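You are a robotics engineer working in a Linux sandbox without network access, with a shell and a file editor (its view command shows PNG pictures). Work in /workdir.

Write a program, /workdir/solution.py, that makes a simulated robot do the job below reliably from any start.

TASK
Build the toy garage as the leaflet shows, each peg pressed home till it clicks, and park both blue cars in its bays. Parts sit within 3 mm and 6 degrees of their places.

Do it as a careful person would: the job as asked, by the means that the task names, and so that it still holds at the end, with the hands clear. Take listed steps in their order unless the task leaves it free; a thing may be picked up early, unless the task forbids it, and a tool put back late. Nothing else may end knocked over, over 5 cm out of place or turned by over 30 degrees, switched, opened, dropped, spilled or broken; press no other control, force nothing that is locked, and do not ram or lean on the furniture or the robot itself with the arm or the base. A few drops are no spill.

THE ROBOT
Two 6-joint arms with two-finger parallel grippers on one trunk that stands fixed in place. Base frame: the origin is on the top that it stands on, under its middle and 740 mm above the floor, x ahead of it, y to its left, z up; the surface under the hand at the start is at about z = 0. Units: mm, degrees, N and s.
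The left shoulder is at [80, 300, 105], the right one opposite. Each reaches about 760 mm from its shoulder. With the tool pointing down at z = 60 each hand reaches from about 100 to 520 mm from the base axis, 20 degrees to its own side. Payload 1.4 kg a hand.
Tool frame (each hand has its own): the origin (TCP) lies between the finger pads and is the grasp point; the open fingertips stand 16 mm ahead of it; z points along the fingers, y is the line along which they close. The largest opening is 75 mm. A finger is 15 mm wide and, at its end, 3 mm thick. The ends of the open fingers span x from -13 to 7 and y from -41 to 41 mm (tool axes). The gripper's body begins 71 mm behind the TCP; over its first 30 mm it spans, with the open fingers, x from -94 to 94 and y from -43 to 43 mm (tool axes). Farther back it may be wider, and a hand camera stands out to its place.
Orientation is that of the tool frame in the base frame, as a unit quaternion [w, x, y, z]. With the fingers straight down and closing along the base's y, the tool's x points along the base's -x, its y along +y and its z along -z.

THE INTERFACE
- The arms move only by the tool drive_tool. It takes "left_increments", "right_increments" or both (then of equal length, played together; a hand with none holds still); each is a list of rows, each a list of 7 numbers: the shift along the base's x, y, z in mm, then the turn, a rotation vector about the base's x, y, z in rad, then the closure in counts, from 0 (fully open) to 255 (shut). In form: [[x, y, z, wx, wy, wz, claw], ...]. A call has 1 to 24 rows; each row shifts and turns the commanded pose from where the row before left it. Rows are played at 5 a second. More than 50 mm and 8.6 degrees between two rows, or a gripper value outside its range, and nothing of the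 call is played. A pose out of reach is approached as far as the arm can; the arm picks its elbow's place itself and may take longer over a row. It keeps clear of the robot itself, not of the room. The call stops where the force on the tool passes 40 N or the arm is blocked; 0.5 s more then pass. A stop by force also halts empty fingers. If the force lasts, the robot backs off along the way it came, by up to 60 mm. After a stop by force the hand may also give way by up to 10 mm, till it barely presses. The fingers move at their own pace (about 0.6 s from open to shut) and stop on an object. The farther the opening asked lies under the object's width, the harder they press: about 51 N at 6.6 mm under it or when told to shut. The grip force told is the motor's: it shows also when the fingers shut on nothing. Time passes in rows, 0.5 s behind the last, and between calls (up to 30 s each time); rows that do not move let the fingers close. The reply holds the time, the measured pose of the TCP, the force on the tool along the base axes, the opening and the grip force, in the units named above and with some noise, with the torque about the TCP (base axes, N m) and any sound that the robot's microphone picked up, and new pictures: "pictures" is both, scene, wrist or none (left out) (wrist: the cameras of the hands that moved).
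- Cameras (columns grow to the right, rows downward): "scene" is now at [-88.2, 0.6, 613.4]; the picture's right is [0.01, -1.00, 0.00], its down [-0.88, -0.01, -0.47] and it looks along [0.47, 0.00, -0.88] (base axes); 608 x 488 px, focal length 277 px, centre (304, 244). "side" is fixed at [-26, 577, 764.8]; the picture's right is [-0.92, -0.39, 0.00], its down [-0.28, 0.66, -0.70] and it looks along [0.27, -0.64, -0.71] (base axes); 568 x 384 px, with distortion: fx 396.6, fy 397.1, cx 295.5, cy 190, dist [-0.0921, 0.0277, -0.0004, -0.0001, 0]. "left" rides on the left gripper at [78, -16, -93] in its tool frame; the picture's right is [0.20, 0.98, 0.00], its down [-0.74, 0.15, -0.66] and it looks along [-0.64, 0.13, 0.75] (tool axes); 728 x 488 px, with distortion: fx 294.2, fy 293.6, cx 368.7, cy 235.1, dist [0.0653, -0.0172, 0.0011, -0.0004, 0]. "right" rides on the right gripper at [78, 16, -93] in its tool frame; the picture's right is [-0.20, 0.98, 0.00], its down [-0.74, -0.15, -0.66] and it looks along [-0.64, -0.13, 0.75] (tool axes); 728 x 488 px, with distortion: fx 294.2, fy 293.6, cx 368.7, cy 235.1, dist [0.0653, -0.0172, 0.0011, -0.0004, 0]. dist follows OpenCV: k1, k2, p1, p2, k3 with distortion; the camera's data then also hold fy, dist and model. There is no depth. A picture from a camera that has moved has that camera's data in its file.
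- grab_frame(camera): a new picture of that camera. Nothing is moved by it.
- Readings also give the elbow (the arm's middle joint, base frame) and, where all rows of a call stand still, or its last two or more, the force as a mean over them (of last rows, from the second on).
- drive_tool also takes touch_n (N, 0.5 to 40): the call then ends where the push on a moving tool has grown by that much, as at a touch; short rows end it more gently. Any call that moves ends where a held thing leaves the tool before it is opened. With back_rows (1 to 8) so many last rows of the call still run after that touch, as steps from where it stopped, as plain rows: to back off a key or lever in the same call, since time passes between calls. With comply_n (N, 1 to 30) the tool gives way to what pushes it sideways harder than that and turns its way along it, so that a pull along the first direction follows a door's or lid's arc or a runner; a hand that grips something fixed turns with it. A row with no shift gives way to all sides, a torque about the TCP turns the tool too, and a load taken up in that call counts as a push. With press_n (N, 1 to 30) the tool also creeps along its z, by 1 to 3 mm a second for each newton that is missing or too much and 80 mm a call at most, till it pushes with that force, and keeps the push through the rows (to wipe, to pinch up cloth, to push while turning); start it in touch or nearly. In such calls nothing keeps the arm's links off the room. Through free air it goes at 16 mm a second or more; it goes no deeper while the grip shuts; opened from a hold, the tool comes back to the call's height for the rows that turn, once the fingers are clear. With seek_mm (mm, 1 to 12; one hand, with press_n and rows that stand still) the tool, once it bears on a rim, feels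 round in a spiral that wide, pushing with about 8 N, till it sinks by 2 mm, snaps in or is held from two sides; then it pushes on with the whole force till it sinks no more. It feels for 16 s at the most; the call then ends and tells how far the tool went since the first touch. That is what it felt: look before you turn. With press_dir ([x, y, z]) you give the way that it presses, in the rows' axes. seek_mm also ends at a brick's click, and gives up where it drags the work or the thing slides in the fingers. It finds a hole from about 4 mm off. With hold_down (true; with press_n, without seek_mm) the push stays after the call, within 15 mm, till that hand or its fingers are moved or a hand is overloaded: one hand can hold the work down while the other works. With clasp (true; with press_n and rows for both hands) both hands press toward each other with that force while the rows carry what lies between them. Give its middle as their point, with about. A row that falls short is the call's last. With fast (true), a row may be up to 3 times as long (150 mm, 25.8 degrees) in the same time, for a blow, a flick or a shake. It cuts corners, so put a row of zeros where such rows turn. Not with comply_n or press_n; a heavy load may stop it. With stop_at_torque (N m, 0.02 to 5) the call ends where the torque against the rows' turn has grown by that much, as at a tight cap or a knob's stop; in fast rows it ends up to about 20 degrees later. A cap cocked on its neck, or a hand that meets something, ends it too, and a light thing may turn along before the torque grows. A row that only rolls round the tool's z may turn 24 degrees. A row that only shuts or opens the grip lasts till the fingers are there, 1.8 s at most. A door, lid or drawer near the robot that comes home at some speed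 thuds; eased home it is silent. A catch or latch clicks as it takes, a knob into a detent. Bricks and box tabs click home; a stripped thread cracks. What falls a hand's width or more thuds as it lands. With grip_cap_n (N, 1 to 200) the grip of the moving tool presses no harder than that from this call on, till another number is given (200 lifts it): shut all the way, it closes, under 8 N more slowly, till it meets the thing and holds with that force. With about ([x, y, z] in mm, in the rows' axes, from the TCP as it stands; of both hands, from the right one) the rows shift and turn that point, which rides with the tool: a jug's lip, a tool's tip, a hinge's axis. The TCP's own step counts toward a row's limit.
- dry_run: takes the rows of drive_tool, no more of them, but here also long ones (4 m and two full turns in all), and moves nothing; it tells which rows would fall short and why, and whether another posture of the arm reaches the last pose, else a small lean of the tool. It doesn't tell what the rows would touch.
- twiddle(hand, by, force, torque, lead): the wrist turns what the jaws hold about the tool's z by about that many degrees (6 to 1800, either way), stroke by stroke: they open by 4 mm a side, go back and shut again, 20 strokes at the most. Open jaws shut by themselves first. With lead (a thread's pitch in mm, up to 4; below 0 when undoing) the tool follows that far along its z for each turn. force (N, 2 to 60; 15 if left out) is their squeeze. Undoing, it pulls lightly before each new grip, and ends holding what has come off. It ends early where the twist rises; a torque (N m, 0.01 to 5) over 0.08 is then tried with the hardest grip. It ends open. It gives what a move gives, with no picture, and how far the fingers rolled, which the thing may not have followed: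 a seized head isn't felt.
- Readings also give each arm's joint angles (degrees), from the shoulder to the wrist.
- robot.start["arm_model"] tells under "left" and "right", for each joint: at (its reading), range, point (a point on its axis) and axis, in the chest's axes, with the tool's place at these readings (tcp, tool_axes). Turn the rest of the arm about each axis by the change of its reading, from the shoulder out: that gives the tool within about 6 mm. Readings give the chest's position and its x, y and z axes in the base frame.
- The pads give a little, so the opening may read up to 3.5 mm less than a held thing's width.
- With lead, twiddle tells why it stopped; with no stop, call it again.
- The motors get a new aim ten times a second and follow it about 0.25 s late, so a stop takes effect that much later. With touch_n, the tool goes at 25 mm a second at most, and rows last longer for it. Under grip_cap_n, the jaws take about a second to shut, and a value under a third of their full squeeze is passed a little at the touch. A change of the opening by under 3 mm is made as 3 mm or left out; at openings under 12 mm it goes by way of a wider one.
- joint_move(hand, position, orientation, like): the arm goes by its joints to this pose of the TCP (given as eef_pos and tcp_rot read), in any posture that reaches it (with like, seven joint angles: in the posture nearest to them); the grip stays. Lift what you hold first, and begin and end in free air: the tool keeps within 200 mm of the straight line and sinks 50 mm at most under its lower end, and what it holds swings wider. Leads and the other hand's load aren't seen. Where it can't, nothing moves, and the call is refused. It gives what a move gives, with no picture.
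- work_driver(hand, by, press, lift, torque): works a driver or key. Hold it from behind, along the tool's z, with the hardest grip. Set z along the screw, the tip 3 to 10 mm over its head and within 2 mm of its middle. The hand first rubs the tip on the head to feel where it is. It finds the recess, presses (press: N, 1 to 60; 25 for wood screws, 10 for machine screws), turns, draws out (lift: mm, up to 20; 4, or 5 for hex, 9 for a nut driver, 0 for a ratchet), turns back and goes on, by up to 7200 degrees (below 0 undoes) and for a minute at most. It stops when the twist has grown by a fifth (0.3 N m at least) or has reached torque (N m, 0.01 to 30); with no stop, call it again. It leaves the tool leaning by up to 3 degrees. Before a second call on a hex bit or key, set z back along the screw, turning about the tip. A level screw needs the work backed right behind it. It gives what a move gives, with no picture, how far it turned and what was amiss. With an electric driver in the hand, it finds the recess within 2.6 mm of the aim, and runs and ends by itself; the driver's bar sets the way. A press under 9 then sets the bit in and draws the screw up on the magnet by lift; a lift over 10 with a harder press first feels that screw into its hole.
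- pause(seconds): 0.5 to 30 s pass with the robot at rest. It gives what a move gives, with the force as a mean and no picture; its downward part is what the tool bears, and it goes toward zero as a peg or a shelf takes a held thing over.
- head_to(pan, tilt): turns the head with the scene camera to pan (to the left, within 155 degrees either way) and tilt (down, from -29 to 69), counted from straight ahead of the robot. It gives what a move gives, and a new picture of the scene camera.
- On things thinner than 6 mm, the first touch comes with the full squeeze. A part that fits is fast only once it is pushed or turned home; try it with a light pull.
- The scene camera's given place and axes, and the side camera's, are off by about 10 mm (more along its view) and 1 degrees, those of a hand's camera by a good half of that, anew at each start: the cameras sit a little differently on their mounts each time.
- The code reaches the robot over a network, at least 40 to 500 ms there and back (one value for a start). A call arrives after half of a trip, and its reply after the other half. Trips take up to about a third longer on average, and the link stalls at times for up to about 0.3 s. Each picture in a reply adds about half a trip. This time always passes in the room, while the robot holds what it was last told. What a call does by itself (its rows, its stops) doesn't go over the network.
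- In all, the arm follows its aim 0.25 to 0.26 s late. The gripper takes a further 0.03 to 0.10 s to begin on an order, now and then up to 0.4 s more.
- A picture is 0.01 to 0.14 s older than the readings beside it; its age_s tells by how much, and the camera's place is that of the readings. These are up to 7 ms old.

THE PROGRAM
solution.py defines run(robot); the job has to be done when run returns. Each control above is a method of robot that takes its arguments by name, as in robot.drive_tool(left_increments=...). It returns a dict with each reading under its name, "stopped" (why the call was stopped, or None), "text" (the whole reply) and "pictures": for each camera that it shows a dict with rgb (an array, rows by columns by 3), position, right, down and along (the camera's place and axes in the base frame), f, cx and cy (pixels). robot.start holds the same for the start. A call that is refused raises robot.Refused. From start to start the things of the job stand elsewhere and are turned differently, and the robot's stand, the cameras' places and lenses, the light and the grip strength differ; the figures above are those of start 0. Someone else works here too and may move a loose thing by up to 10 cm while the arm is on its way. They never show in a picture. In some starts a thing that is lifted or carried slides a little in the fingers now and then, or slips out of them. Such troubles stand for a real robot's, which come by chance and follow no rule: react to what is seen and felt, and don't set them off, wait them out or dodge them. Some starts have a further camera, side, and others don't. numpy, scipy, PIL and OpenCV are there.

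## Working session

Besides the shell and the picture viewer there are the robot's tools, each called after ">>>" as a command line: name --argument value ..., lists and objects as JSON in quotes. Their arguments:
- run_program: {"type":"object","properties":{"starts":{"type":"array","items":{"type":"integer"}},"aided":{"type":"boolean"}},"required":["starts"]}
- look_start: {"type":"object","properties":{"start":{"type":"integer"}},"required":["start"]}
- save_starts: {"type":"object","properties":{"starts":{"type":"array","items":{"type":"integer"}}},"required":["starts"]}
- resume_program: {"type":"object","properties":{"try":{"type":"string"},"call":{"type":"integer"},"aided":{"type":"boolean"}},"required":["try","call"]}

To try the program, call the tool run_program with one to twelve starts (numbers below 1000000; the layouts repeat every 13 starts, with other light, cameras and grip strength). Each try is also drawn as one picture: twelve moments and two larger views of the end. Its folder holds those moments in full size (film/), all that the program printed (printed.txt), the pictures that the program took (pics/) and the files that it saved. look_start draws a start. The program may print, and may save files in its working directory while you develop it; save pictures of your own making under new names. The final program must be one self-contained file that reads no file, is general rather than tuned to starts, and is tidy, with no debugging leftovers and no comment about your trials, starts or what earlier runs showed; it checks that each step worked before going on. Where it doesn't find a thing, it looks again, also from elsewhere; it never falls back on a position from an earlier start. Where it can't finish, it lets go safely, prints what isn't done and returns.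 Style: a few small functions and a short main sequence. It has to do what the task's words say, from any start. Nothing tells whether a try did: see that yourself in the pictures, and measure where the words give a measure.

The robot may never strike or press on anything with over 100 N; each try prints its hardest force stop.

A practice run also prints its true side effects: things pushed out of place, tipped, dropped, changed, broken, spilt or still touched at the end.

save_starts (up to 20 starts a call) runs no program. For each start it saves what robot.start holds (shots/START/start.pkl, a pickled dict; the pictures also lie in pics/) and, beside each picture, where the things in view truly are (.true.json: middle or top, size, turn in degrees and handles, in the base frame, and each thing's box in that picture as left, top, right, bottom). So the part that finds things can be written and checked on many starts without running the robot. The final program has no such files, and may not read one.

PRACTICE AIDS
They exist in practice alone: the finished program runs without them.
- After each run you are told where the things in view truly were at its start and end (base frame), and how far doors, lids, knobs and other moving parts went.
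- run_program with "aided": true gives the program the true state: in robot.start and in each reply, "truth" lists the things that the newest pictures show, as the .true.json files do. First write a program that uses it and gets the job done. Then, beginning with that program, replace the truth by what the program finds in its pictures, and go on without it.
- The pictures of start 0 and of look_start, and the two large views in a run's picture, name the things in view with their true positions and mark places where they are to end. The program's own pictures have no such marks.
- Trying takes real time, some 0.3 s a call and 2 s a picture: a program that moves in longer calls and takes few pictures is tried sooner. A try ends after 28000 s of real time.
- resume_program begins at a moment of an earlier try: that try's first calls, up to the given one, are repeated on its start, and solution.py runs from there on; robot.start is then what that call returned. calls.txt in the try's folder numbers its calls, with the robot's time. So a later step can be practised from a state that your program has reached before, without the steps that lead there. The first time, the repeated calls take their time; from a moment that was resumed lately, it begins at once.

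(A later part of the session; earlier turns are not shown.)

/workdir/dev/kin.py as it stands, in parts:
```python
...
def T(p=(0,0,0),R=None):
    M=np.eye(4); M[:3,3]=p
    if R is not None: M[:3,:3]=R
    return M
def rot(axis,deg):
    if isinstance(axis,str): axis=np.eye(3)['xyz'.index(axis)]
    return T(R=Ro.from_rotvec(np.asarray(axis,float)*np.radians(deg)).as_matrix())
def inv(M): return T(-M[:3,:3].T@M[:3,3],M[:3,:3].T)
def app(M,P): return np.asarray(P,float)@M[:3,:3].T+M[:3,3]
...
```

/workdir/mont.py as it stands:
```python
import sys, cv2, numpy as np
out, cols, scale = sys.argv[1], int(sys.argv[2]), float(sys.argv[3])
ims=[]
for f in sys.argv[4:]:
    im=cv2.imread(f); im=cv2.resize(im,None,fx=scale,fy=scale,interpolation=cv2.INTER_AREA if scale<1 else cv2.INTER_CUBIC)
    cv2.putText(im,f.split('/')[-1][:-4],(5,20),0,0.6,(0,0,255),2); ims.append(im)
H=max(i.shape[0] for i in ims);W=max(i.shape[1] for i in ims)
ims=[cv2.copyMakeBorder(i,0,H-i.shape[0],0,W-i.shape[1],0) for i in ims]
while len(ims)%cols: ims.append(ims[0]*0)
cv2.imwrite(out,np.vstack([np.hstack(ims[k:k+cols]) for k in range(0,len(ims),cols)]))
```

>>> run_program --starts '[0]'

```text
start 0: the program ran to its end; ended at 128 s after 47 calls; force stops 0; side effects: none; picture: runs/004_start0/film.png
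truly, at the start (base frame, mm): garage base middle [253.0, -2.0, 12.0], turned 46.0 degrees; parking deck middle [399.0, 291.0, 25.0], turned -90.0 degrees; mini coupe middle [240.0, -250.0, 17.0], turned -90.0 degrees; mini coupe middle [242.0, -386.0, 17.0], turned -132.0 degrees; fuel pump middle [361.0, -336.0, 12.0], turned -78.0 degrees; fuel pump middle [400.0, -392.0, 27.0], turned -90.0 degrees; pillar middle [465.0, -218.0, 45.0], turned -90.0 degrees; pillar middle [465.0, -276.0, 45.0], turned -90.0 degrees; pillar middle [465.0, -334.0, 45.0], turned -90.0 degrees; pillar middle [465.0, -392.0, 45.0], turned -90.0 degrees; garage ramp middle [254.0, 289.0, 45.0], turned -90.0 degrees; lamp post middle [400.0, -218.0, 38.0], turned -90.0 degrees; lamp post middle [400.0, -276.0, 38.0], turned -90.0 degrees; parking sign middle [330.0, -392.0, 36.0], turned -90.0 degrees; railing middle [328.0, -234.0, 9.0], turned 103.0 degrees; railing middle [294.0, -270.0, 16.0], turned -90.0 degrees
truly, at the end (base frame, mm): garage base middle [253.0, -2.0, 12.0], turned 46.0 degrees; parking deck middle [399.0, 291.0, 25.0], turned -90.0 degrees; mini coupe middle [240.0, -250.0, 17.0], turned -90.0 degrees; mini coupe middle [242.0, -386.0, 17.0], turned -132.0 degrees; fuel pump middle [361.0, -336.0, 12.0], turned -78.0 degrees; fuel pump middle [400.0, -392.0, 27.0], turned -90.0 degrees; pillar middle [465.0, -218.0, 45.0], turned -90.0 degrees; pillar middle [465.0, -276.0, 45.0], turned -90.0 degrees; pillar middle [465.0, -334.0, 45.0], turned -90.0 degrees; pillar middle [465.0, -392.0, 45.0], turned -90.0 degrees; garage ramp middle [254.0, 289.0, 45.0], turned -90.0 degrees; lamp post middle [400.0, -218.0, 38.0], turned -90.0 degrees; lamp post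 middle [400.0, -276.0, 38.0], turned -90.0 degrees; parking sign middle [330.0, -392.0, 36.0], turned -90.0 degrees; railing middle [328.0, -234.0, 9.0], turned 103.0 degrees; railing middle [294.0, -270.0, 16.0], turned -90.0 degrees
1] 75.0 None 74.6
right cmd [ 350. -370.  100.] err [ 2.6 -0.2 -3.1] [0.92 0.51 0.25] [1.8, -0.5, 0.5] [-11.    6.9 102.5  70.9 -19.2  88.6] 75.0 None 76.4
right cmd [ 340. -250.   70.] err [-2.9 -4.3  4.3] [-0.57 -0.34 -1.15] [-1.4, 0.0, -0.8] [  8.3  12.2 102.7  64.9  -0.7   9.5] 75.0 None 80.0
right cmd [ 300. -250.   70.] err [ 7.  -2.7  4.4] [-0.18 -2.43 -0.79] [0.1, -0.7, 1.4] [  8.6  13.  103.4  71.    1.    9.3] 75.0 None 81.4
right cmd [ 290. -260.   70.] err [-1.5  0.4 -1.5] [ 0.42  0.99 -1.35] [2.4, 0.2, 0.9] [ 17.9  -0.8 118.4  63.3   0.7 -50.7] 75.0 None 84.3
right cmd [ 290. -250.   70.] err [ 0.6  2.7 -1.1] [0.43 0.82 1.19] [1.7, 0.1, 0.5] [  2.4  -3.2 120.7  63.3   0.5  71.2] 75.0 None 89.0
right cmd [ 250. -250.   70.] err [ 2.   0.3 -0.6] [ 0.34  0.69 -1.26] [1.9, -0.3, 0.2] [ 11.5  -4.7 121.9  63.4   0.5  12.8] 75.0 None 91.8
right cmd [ 250. -250.   70.] err [ 2.  2. -1.] [ 0.59  0.19 -1.45] [0.5, 1.1, 0.9] [ 24.9  -9.6 126.1  63.5   0.6 -53.6] 75.0 None 94.8
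right cmd [ 250. -250.   70.] err [4.9 3.2 0.6] [ 0.22 -0.63  1.28] [0.2, 0.4, 1.0] [  2.6 -14.6 129.7  64.2   0.3  81.3] 75.0 None 99.9
right cmd [ 250. -380.  100.] err [-1.8  0.8 -2.1] [-0.23 -0.34 -0.57] [-1.4, 1.4, -0.7] [-18.8  -5.9 116.3  69.1  -0.1 -18.3] 75.0 None 102.9
right cmd [ 280. -200.  130.] err [-3.   0.1 -2.1] [ 0.61 -0.07  0.49] [-2.4, -1.0, -0.1] [ 25.3   2.  101.9  75.8   0.5  -5.1] 75.0 None 105.3
right cmd [280. -20. 130.] err [-1.4 -1.   1.2] [0.98 0.04 0.41] [-1.1, -2.8, -1.1] [51.  28.3 67.6 83.4  0.7  4.6] 75.0 None 107.3
UNREACHABLE [320.  50.  70.] [52.72 53.44 39.34 87.22 -0.    6.72]
right cmd [250.   0.  60.] err [-0.3 -0.4  6.3] [0.78 0.21 0.41] [0.4, 1.1, 0.7] [56.2 28.3 82.4 68.8  0.6  9.8] 75.0 None 108.7
right cmd [210. -50.  60.] err [-0.5 -0.8 -1.8] [-0.55  1.01  0.31] [0.8, 1.2, 0.7] [ 57.1  16.1 101.7  63.2   0.6  10.8] 75.0 None 110.2
right cmd [210. -50.  60.] err [-1.2 -0.9 -3.6] [-0.86  1.03 -1.08] [1.0, 1.8, 0.9] [ 65.8  12.3 106.7  62.2   0.6 -53.1] 75.0 None 113.2
right cmd [210. -50.  60.] err [-2.8  0.8 -2.4] [-0.54  1.09  1.29] [0.8, 1.6, 1.0] [ 50.8   8.1 111.5  61.4   0.5  79.5] 75.0 None 118.0
right cmd [260.   0. 130.] err [-0.8 -2.1  1.3] [ 0.87 -0.03 -1.18] [-0.6, -2.5, -0.6] [ 62.5  22.2  76.3  80.7   0.4 -66.2] 75.0 None 123.0
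right cmd [260.   0. 130.] err [-2.1  2.  -5.4] [-0.46  0.95  1.15] [1.3, 0.8, 0.7] [49.7 22.1 78.3 80.6  0.4 78.6] 75.0 None 128.1
UNREACHABLE [300.   0. 230.] [51.34 31.09 38.3  95.62 -0.35  1.3 ]
```

```bash
cd /workdir/runs/004_start0; grep UNRE printed.txt; ls pics/*.png | tr '\n' ' '; cd pics; python3 - <<'E'
import cv2,glob,numpy as np
fs=[f for f in sorted(glob.glob('*.png')) if not f.startswith('000')][:10]
ims=[cv2.rotate(cv2.imread(f),cv2.ROTATE_180)[170:,100:620] for f in fs]
for f,i in zip(fs,ims): cv2.putText(i,f,(5,20),0,0.6,(0,0,255),2)
cv2.imwrite('/workdir/tmp/m.png',np.vstack([np.hstack(ims[k:k+3]) for k in (0,3,6)]))
E
```

```text
UNREACHABLE [594.32 -50.   235.86] None
UNREACHABLE [594.32  50.   235.86] None
UNREACHABLE [400. 290. 130.] [-1.39 36.31 58.03 95.65 -0.24 -1.37]
UNREACHABLE [440. 290.  70.] [-1.27 47.08 53.45 89.47 -0.22 -1.25]
UNREACHABLE [260. 250. 130.] [ -21.28   -7.51  110.25   90.87   21.17 -123.83]
UNREACHABLE [260. 330. 130.] [ 16.28  -9.45 111.76  89.35 -22.27 118.58]
UNREACHABLE [ 400. -290.  130.] [ 1.39 36.31 58.03 95.65  0.24  1.37]
UNREACHABLE [320.  50.  70.] [52.72 53.44 39.34 87.22 -0.    6.72]
UNREACHABLE [300.   0. 230.] [51.34 31.09 38.3  95.62 -0.35  1.3 ]
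pics/000_left.png pics/000_right.png pics/000_scene.png pics/000_side.png pics/002_right.png pics/003_right.png pics/005_right.png pics/006_right.png pics/011_left.png pics/013_left.png pics/014_left.png pics/015_left.png pics/019_left.png pics/021_left.png pics/022_left.png pics/024_left.png pics/025_left.png pics/027_left.png pics/028_left.png pics/029_left.png pics/033_left.png pics/034_left.png pics/037_right.png pics/038_right.png pics/039_right.png pics/041_right.png pics/042_right.png pics/044_right.png pics/045_right.png pics/047_right.png pics/048_right.png pics/050_right.png pics/051_right.png pics/053_right.png pics/055_right.png pics/056_right.png pics/058_right.png pics/059_right.png pics/060_right.png pics/061_right.png pics/063_right.png pics/064_right.png pics/066_right.png 
```

View /workdir/tmp/m.png

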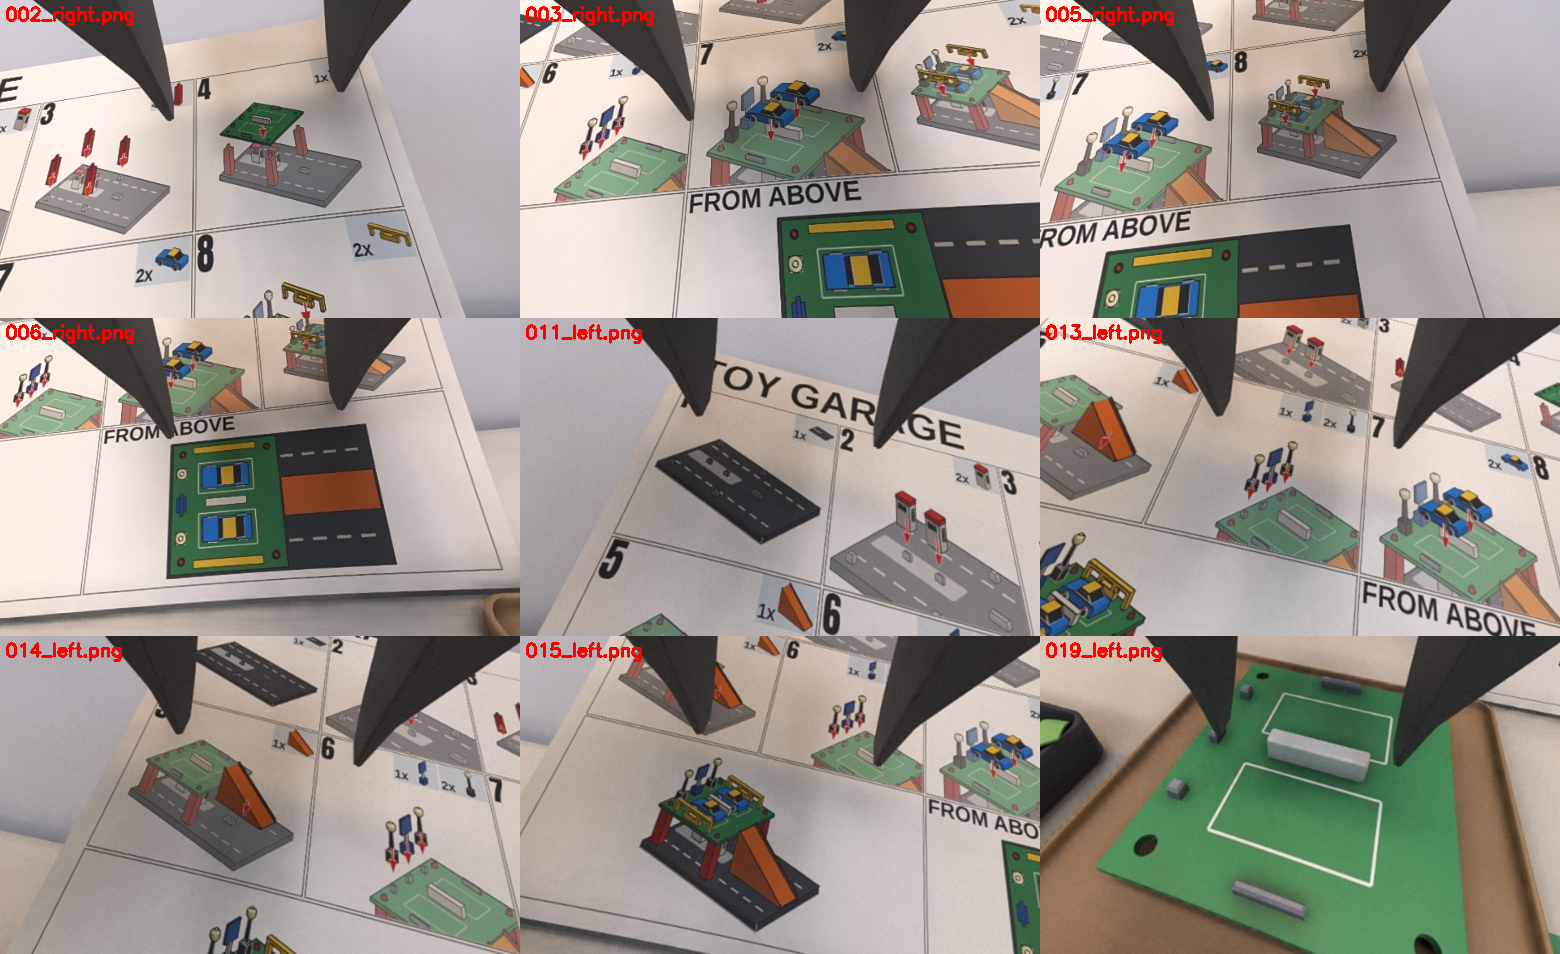

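```bash
cd /workdir/runs/004_start0/pics; python3 - <<'E'
import cv2,glob,numpy as np
def c(f,x,y,w=130,h=110):
    im=cv2.rotate(cv2.imread(f),cv2.ROTATE_180)[170:,100:620]
    return cv2.resize(im[y:y+h,x:x+w],None,fx=4,fy=4,interpolation=cv2.INTER_CUBIC)
ims=[c('011_left.png',330,165),c('003_right.png',190,60),c('006_right.png',160,110),c('015_left.png',130,110),c('014_left.png',340,160),c('002_right.png',205,85)]
cv2.imwrite('/workdir/tmp/m.png',np.vstack([np.hstack(ims[k:k+3]) for k in (0,3)]))
E
python3 /workdir/mont.py /workdir/tmp/m2.png 3 0.72 021_left.png 022_left.png 024_left.png 025_left.png 027_left.png 028_left.png 029_left.png 033_left.png 034_left.png
```

```text
(no output)
```

View /workdir/tmp/m.png

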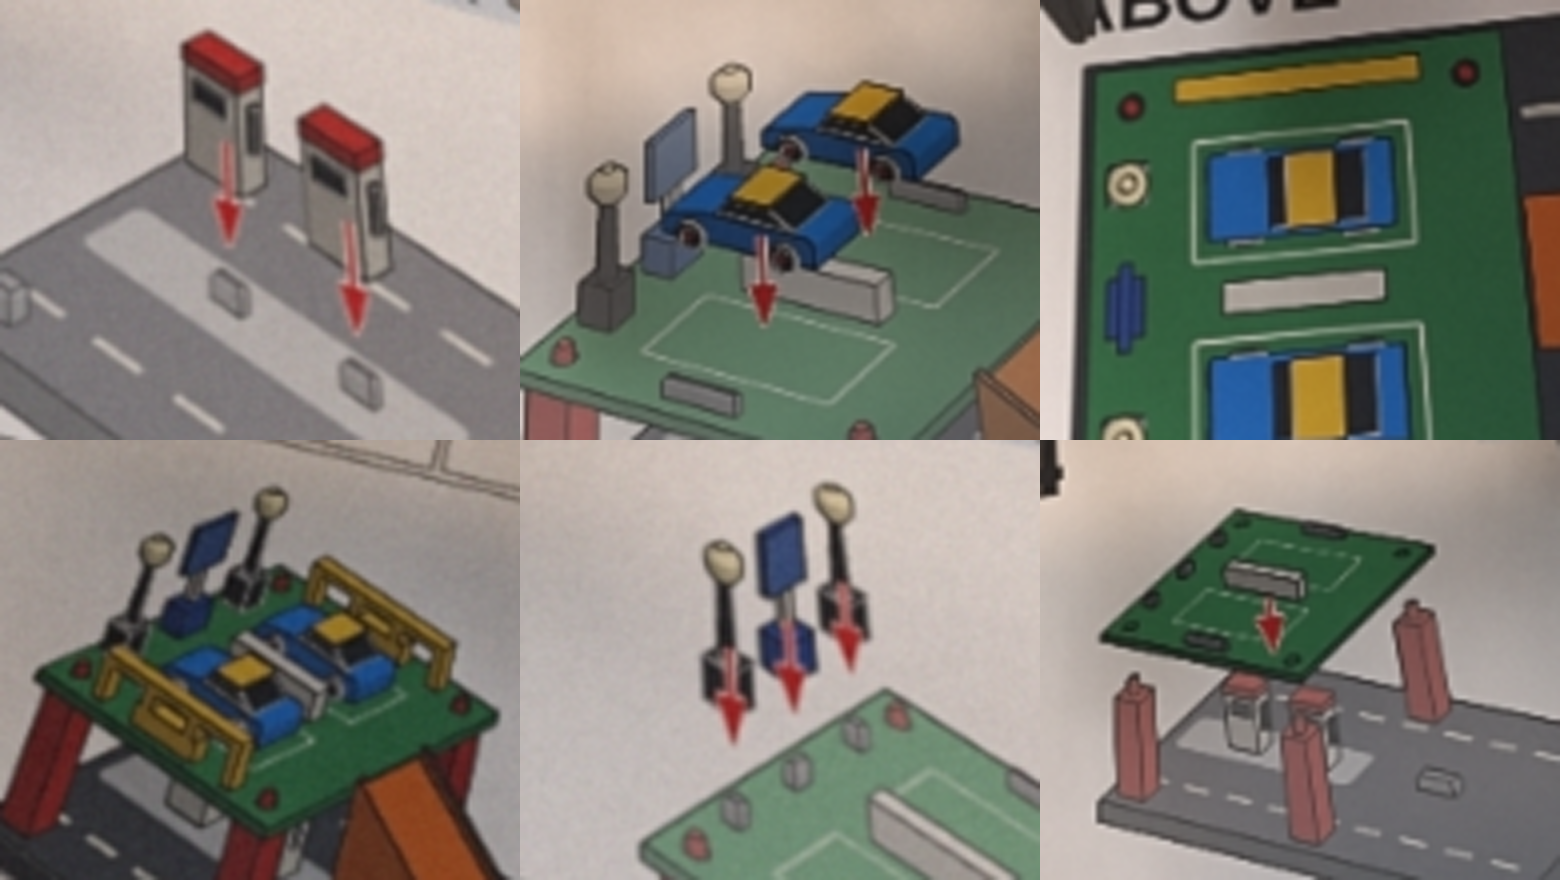

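View /workdir/tmp/m2.png

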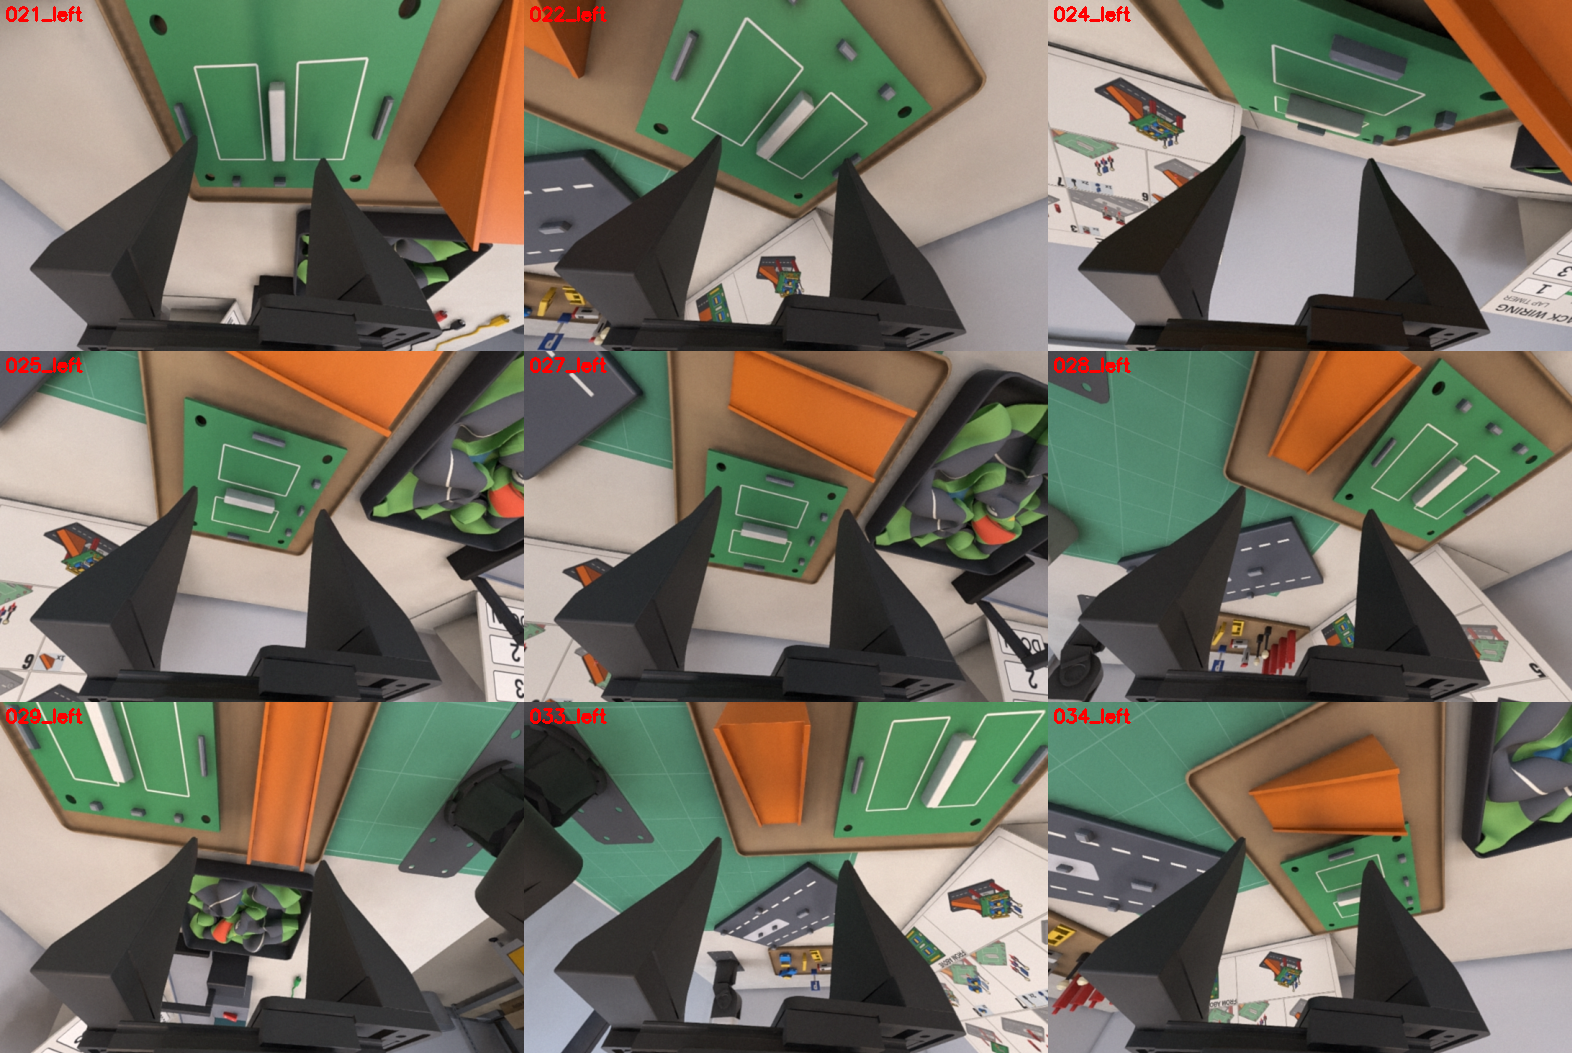

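```bash
cd /workdir/runs/004_start0/pics; python3 - <<'E'
import cv2,glob,numpy as np
def m(out,fs):
    ims=[cv2.imread(f'{f:03d}_right.png')[:320,80:660] for f in fs]
    for f,i in zip(fs,ims): cv2.putText(i,str(f),(5,20),0,0.6,(0,0,255),2)
    cv2.imwrite(out,np.vstack([np.hstack(ims[k:k+3]) for k in range(0,len(fs),3)]))
m('/workdir/tmp/m.png',[37,38,39,41,42,44,45,47,48,50,51,53])
m('/workdir/tmp/m2.png',[58,59,60,61,63,64])
E
```

```text
(no output)
```

View /workdir/tmp/m.png

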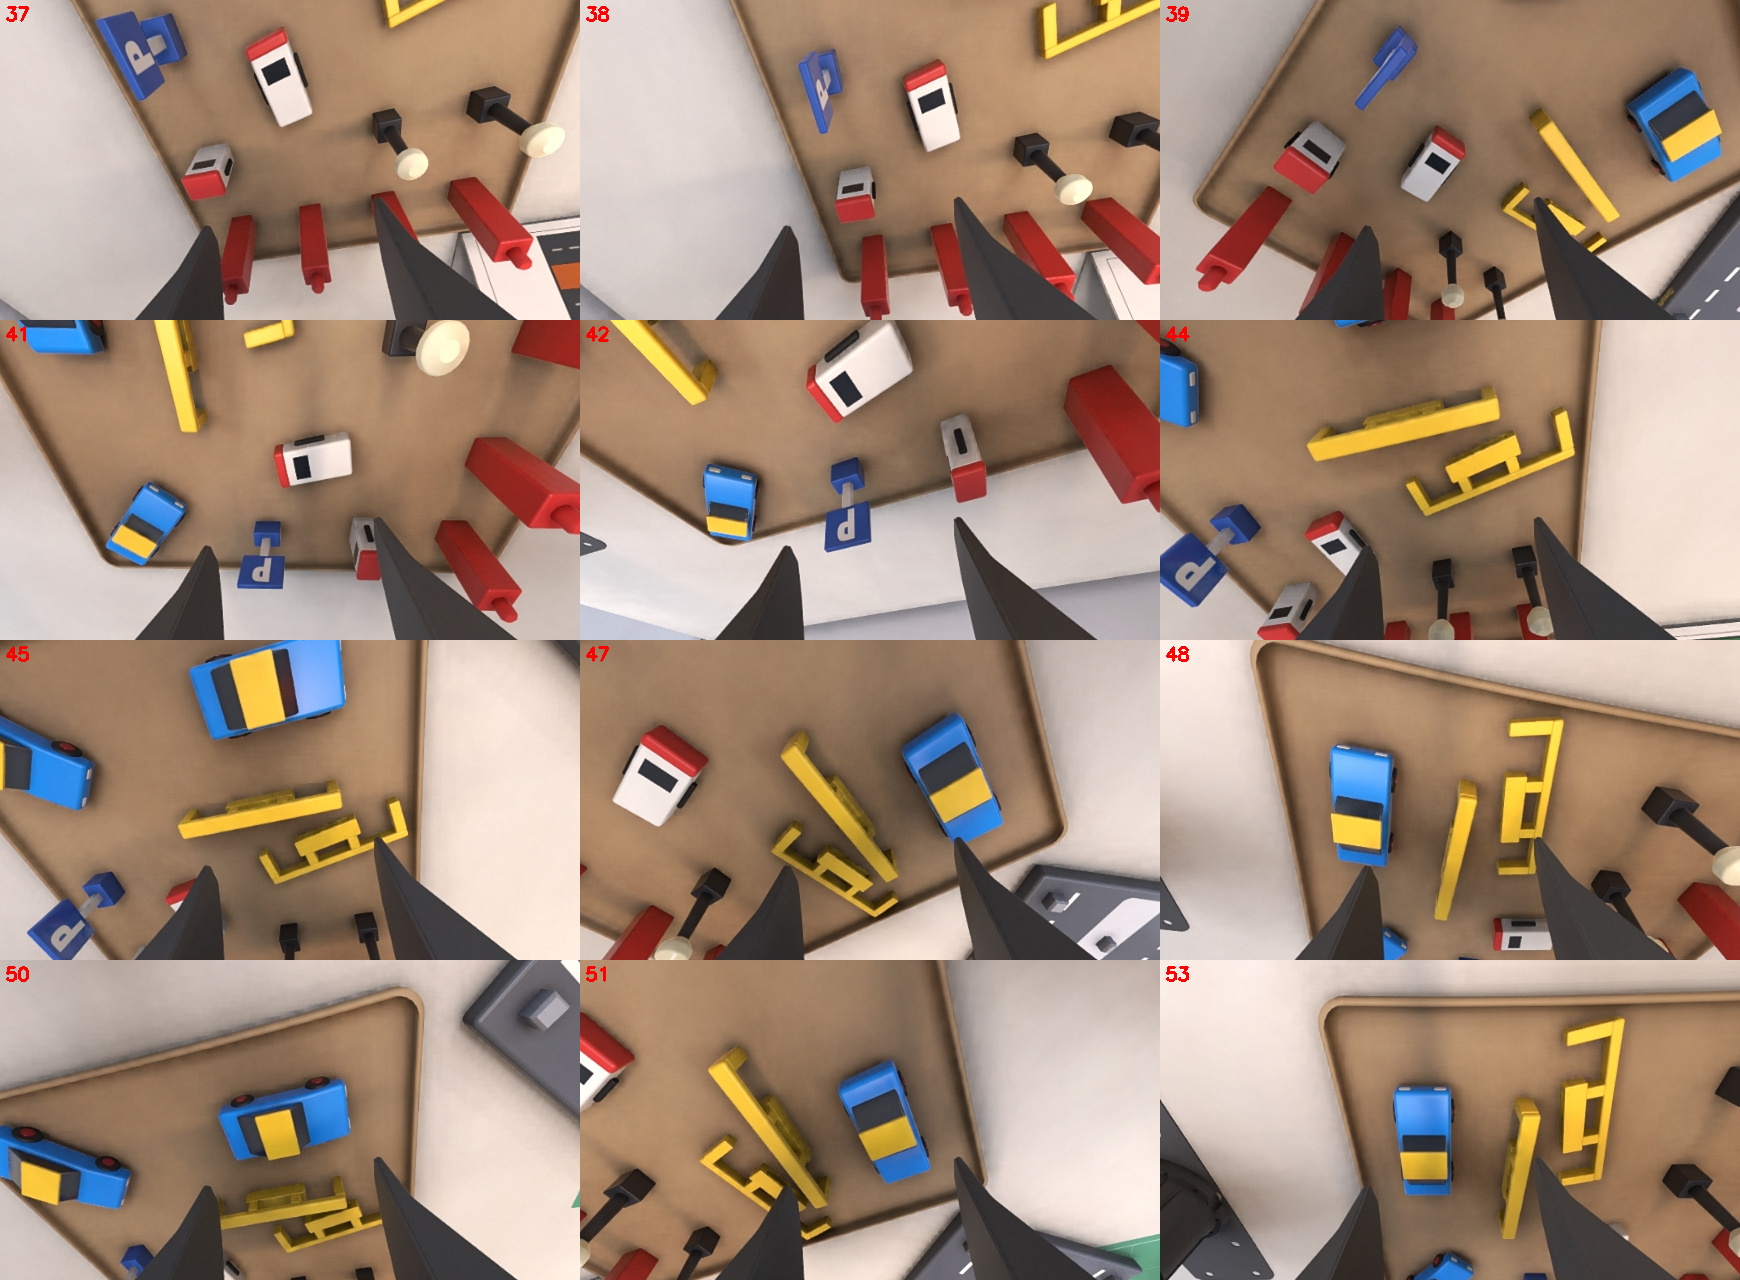

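View /workdir/tmp/m2.png

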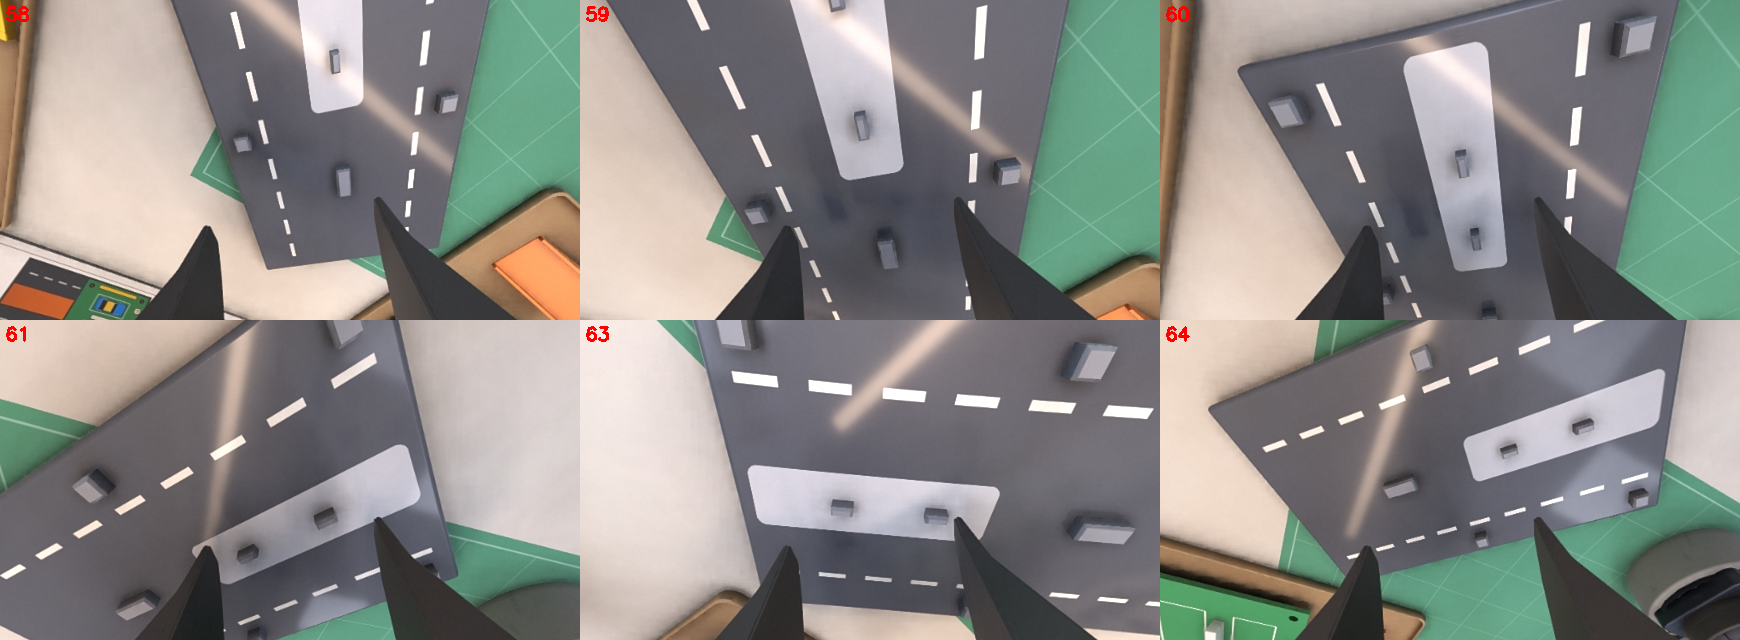

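```bash
cd /workdir
cat > dev/cam.py <<'E'
import json, cv2
from kin import *
class View:
    def __init__(s,d,rgb=None):
        s.rgb=d['rgb'] if rgb is None else rgb
        r,dn,a=[np.array(d[k],float) for k in ('right','down','along')]
        U,_,Vt=np.linalg.svd(np.c_[r,dn,a]); s.pose=T(d['position'],U@Vt); s.read=s.pose.copy()
        s.f=np.array([d['f'],d.get('fy',d['f'])]); s.c=np.array([d['cx'],d['cy']]); s.dist=np.array(d.get('dist',[0]*5),float)
        s.K=np.array([[s.f[0],0,s.c[0]],[0,s.f[1],s.c[1]],[0,0,1]])
    def pc(s,P):
        x,y=P[...,0]/P[...,2],P[...,1]/P[...,2]; k1,k2,p1,p2,k3=s.dist; r=np.minimum(x*x+y*y,3)
        g=1+r*(k1+r*k2)
        return np.stack([x*g+2*p1*x*y+p2*(r+2*x*x),y*g+p1*(r+2*y*y)+2*p2*x*y],-1)*s.f+s.c
    def proj(s,P): return s.pc(app(inv(s.pose),P))
    def rays(s,uv):
        n=cv2.undistortPointsIter(np.array(uv,float).reshape(-1,1,2),s.K,s.dist,None,None,(3,30,1e-8)).reshape(-1,2)
        return np.c_[n,np.ones(len(n))]@s.pose[:3,:3].T
    def onz(s,uv,z):
        d=s.rays(uv); o=s.pose[:3,3]
        return o+d*((z-o[2])/d[:,2])[:,None]
    def rect(s,M,x0,x1,y0,y1,k=4):
        X,Y=np.meshgrid(np.arange(x0,x1,1/k),np.arange(y1,y0,-1/k))
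        uv=s.proj(app(M,np.stack([X,Y,0*X],-1))).astype(np.float32)
        return cv2.remap(s.rgb,uv[...,0],uv[...,1],cv2.INTER_CUBIC)
def load(run,n,cam=None):
    import glob
    f=sorted(glob.glob(f'/workdir/runs/{run:03d}_*/pics/{n:03d}_{cam or "*"}.png'))[0]
    return View(json.load(open(f[:-4]+'.json')),cv2.imread(f)[:,:,::-1].copy())
def save(f,im): cv2.imwrite('/workdir/tmp/'+f,np.ascontiguousarray(im[:,:,::-1]))
def grid(ims,c):
    H=max(i.shape[0] for i in ims);W=max(i.shape[1] for i in ims)
    ims=[cv2.copyMakeBorder(i,0,H-i.shape[0]+2,0,W-i.shape[1]+2,0) for i in ims]
    while len(ims)%c: ims.append(ims[0]*0)
    return np.vstack([np.hstack(ims[k:k+c]) for k in range(0,len(ims),c)])
E
cd dev; cat > t1.py <<'E'
from cam import *
B=T([253,-2,14])@rot('z',46)
ims=[]
for n in (56,58,60,61,63,64):
    v=load(4,n); im=v.rect(B,-170,170,-110,110,1.5)
    cv2.rectangle(im,(45,37),(465,292),(255,0,0),1); ims.append(im)
save('m.png',grid(ims,3))
E
python3 t1.py
```

```text
(no output)
```

View /workdir/tmp/m.png

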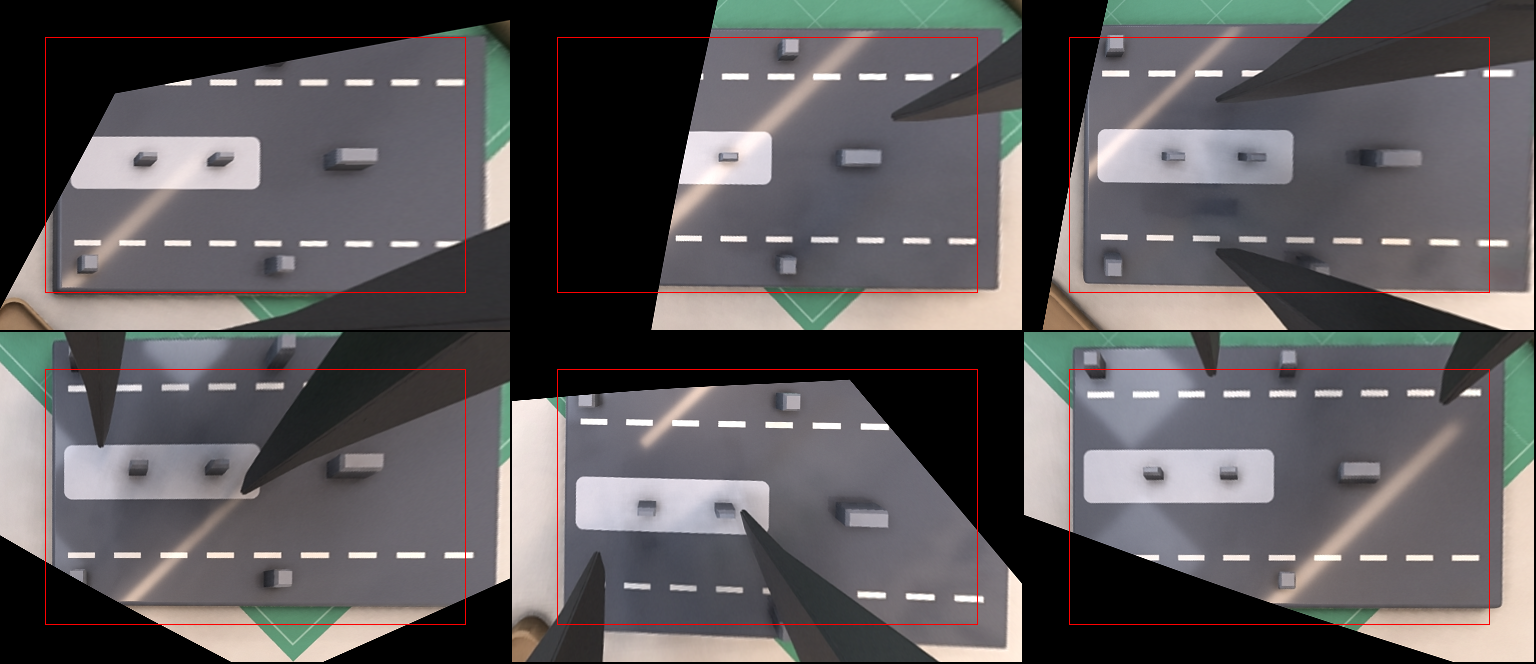

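```bash
cd /workdir/dev; cat > t2.py <<'E'
from cam import *
def c(n,x,y,w=130,k=3):
    im=load(4,n).rgb; x=max(0,x-w//2);y=max(0,y-w//2)
    return cv2.resize(im[y:y+w,x:x+w],None,fx=390/w,fy=390/w,interpolation=cv2.INTER_CUBIC)
save('m.png',grid([c(42,360,60),c(47,160,135),c(37,225,60),c(42,350,190,110),c(37,600,125),c(37,575,225),c(48,440,160,180),c(44,410,140,190),c(50,365,155,150),c(48,285,165,150),c(47,455,135,160),c(45,130,120,150)],4))
E
python3 t2.py
```

```text
(no output)
```

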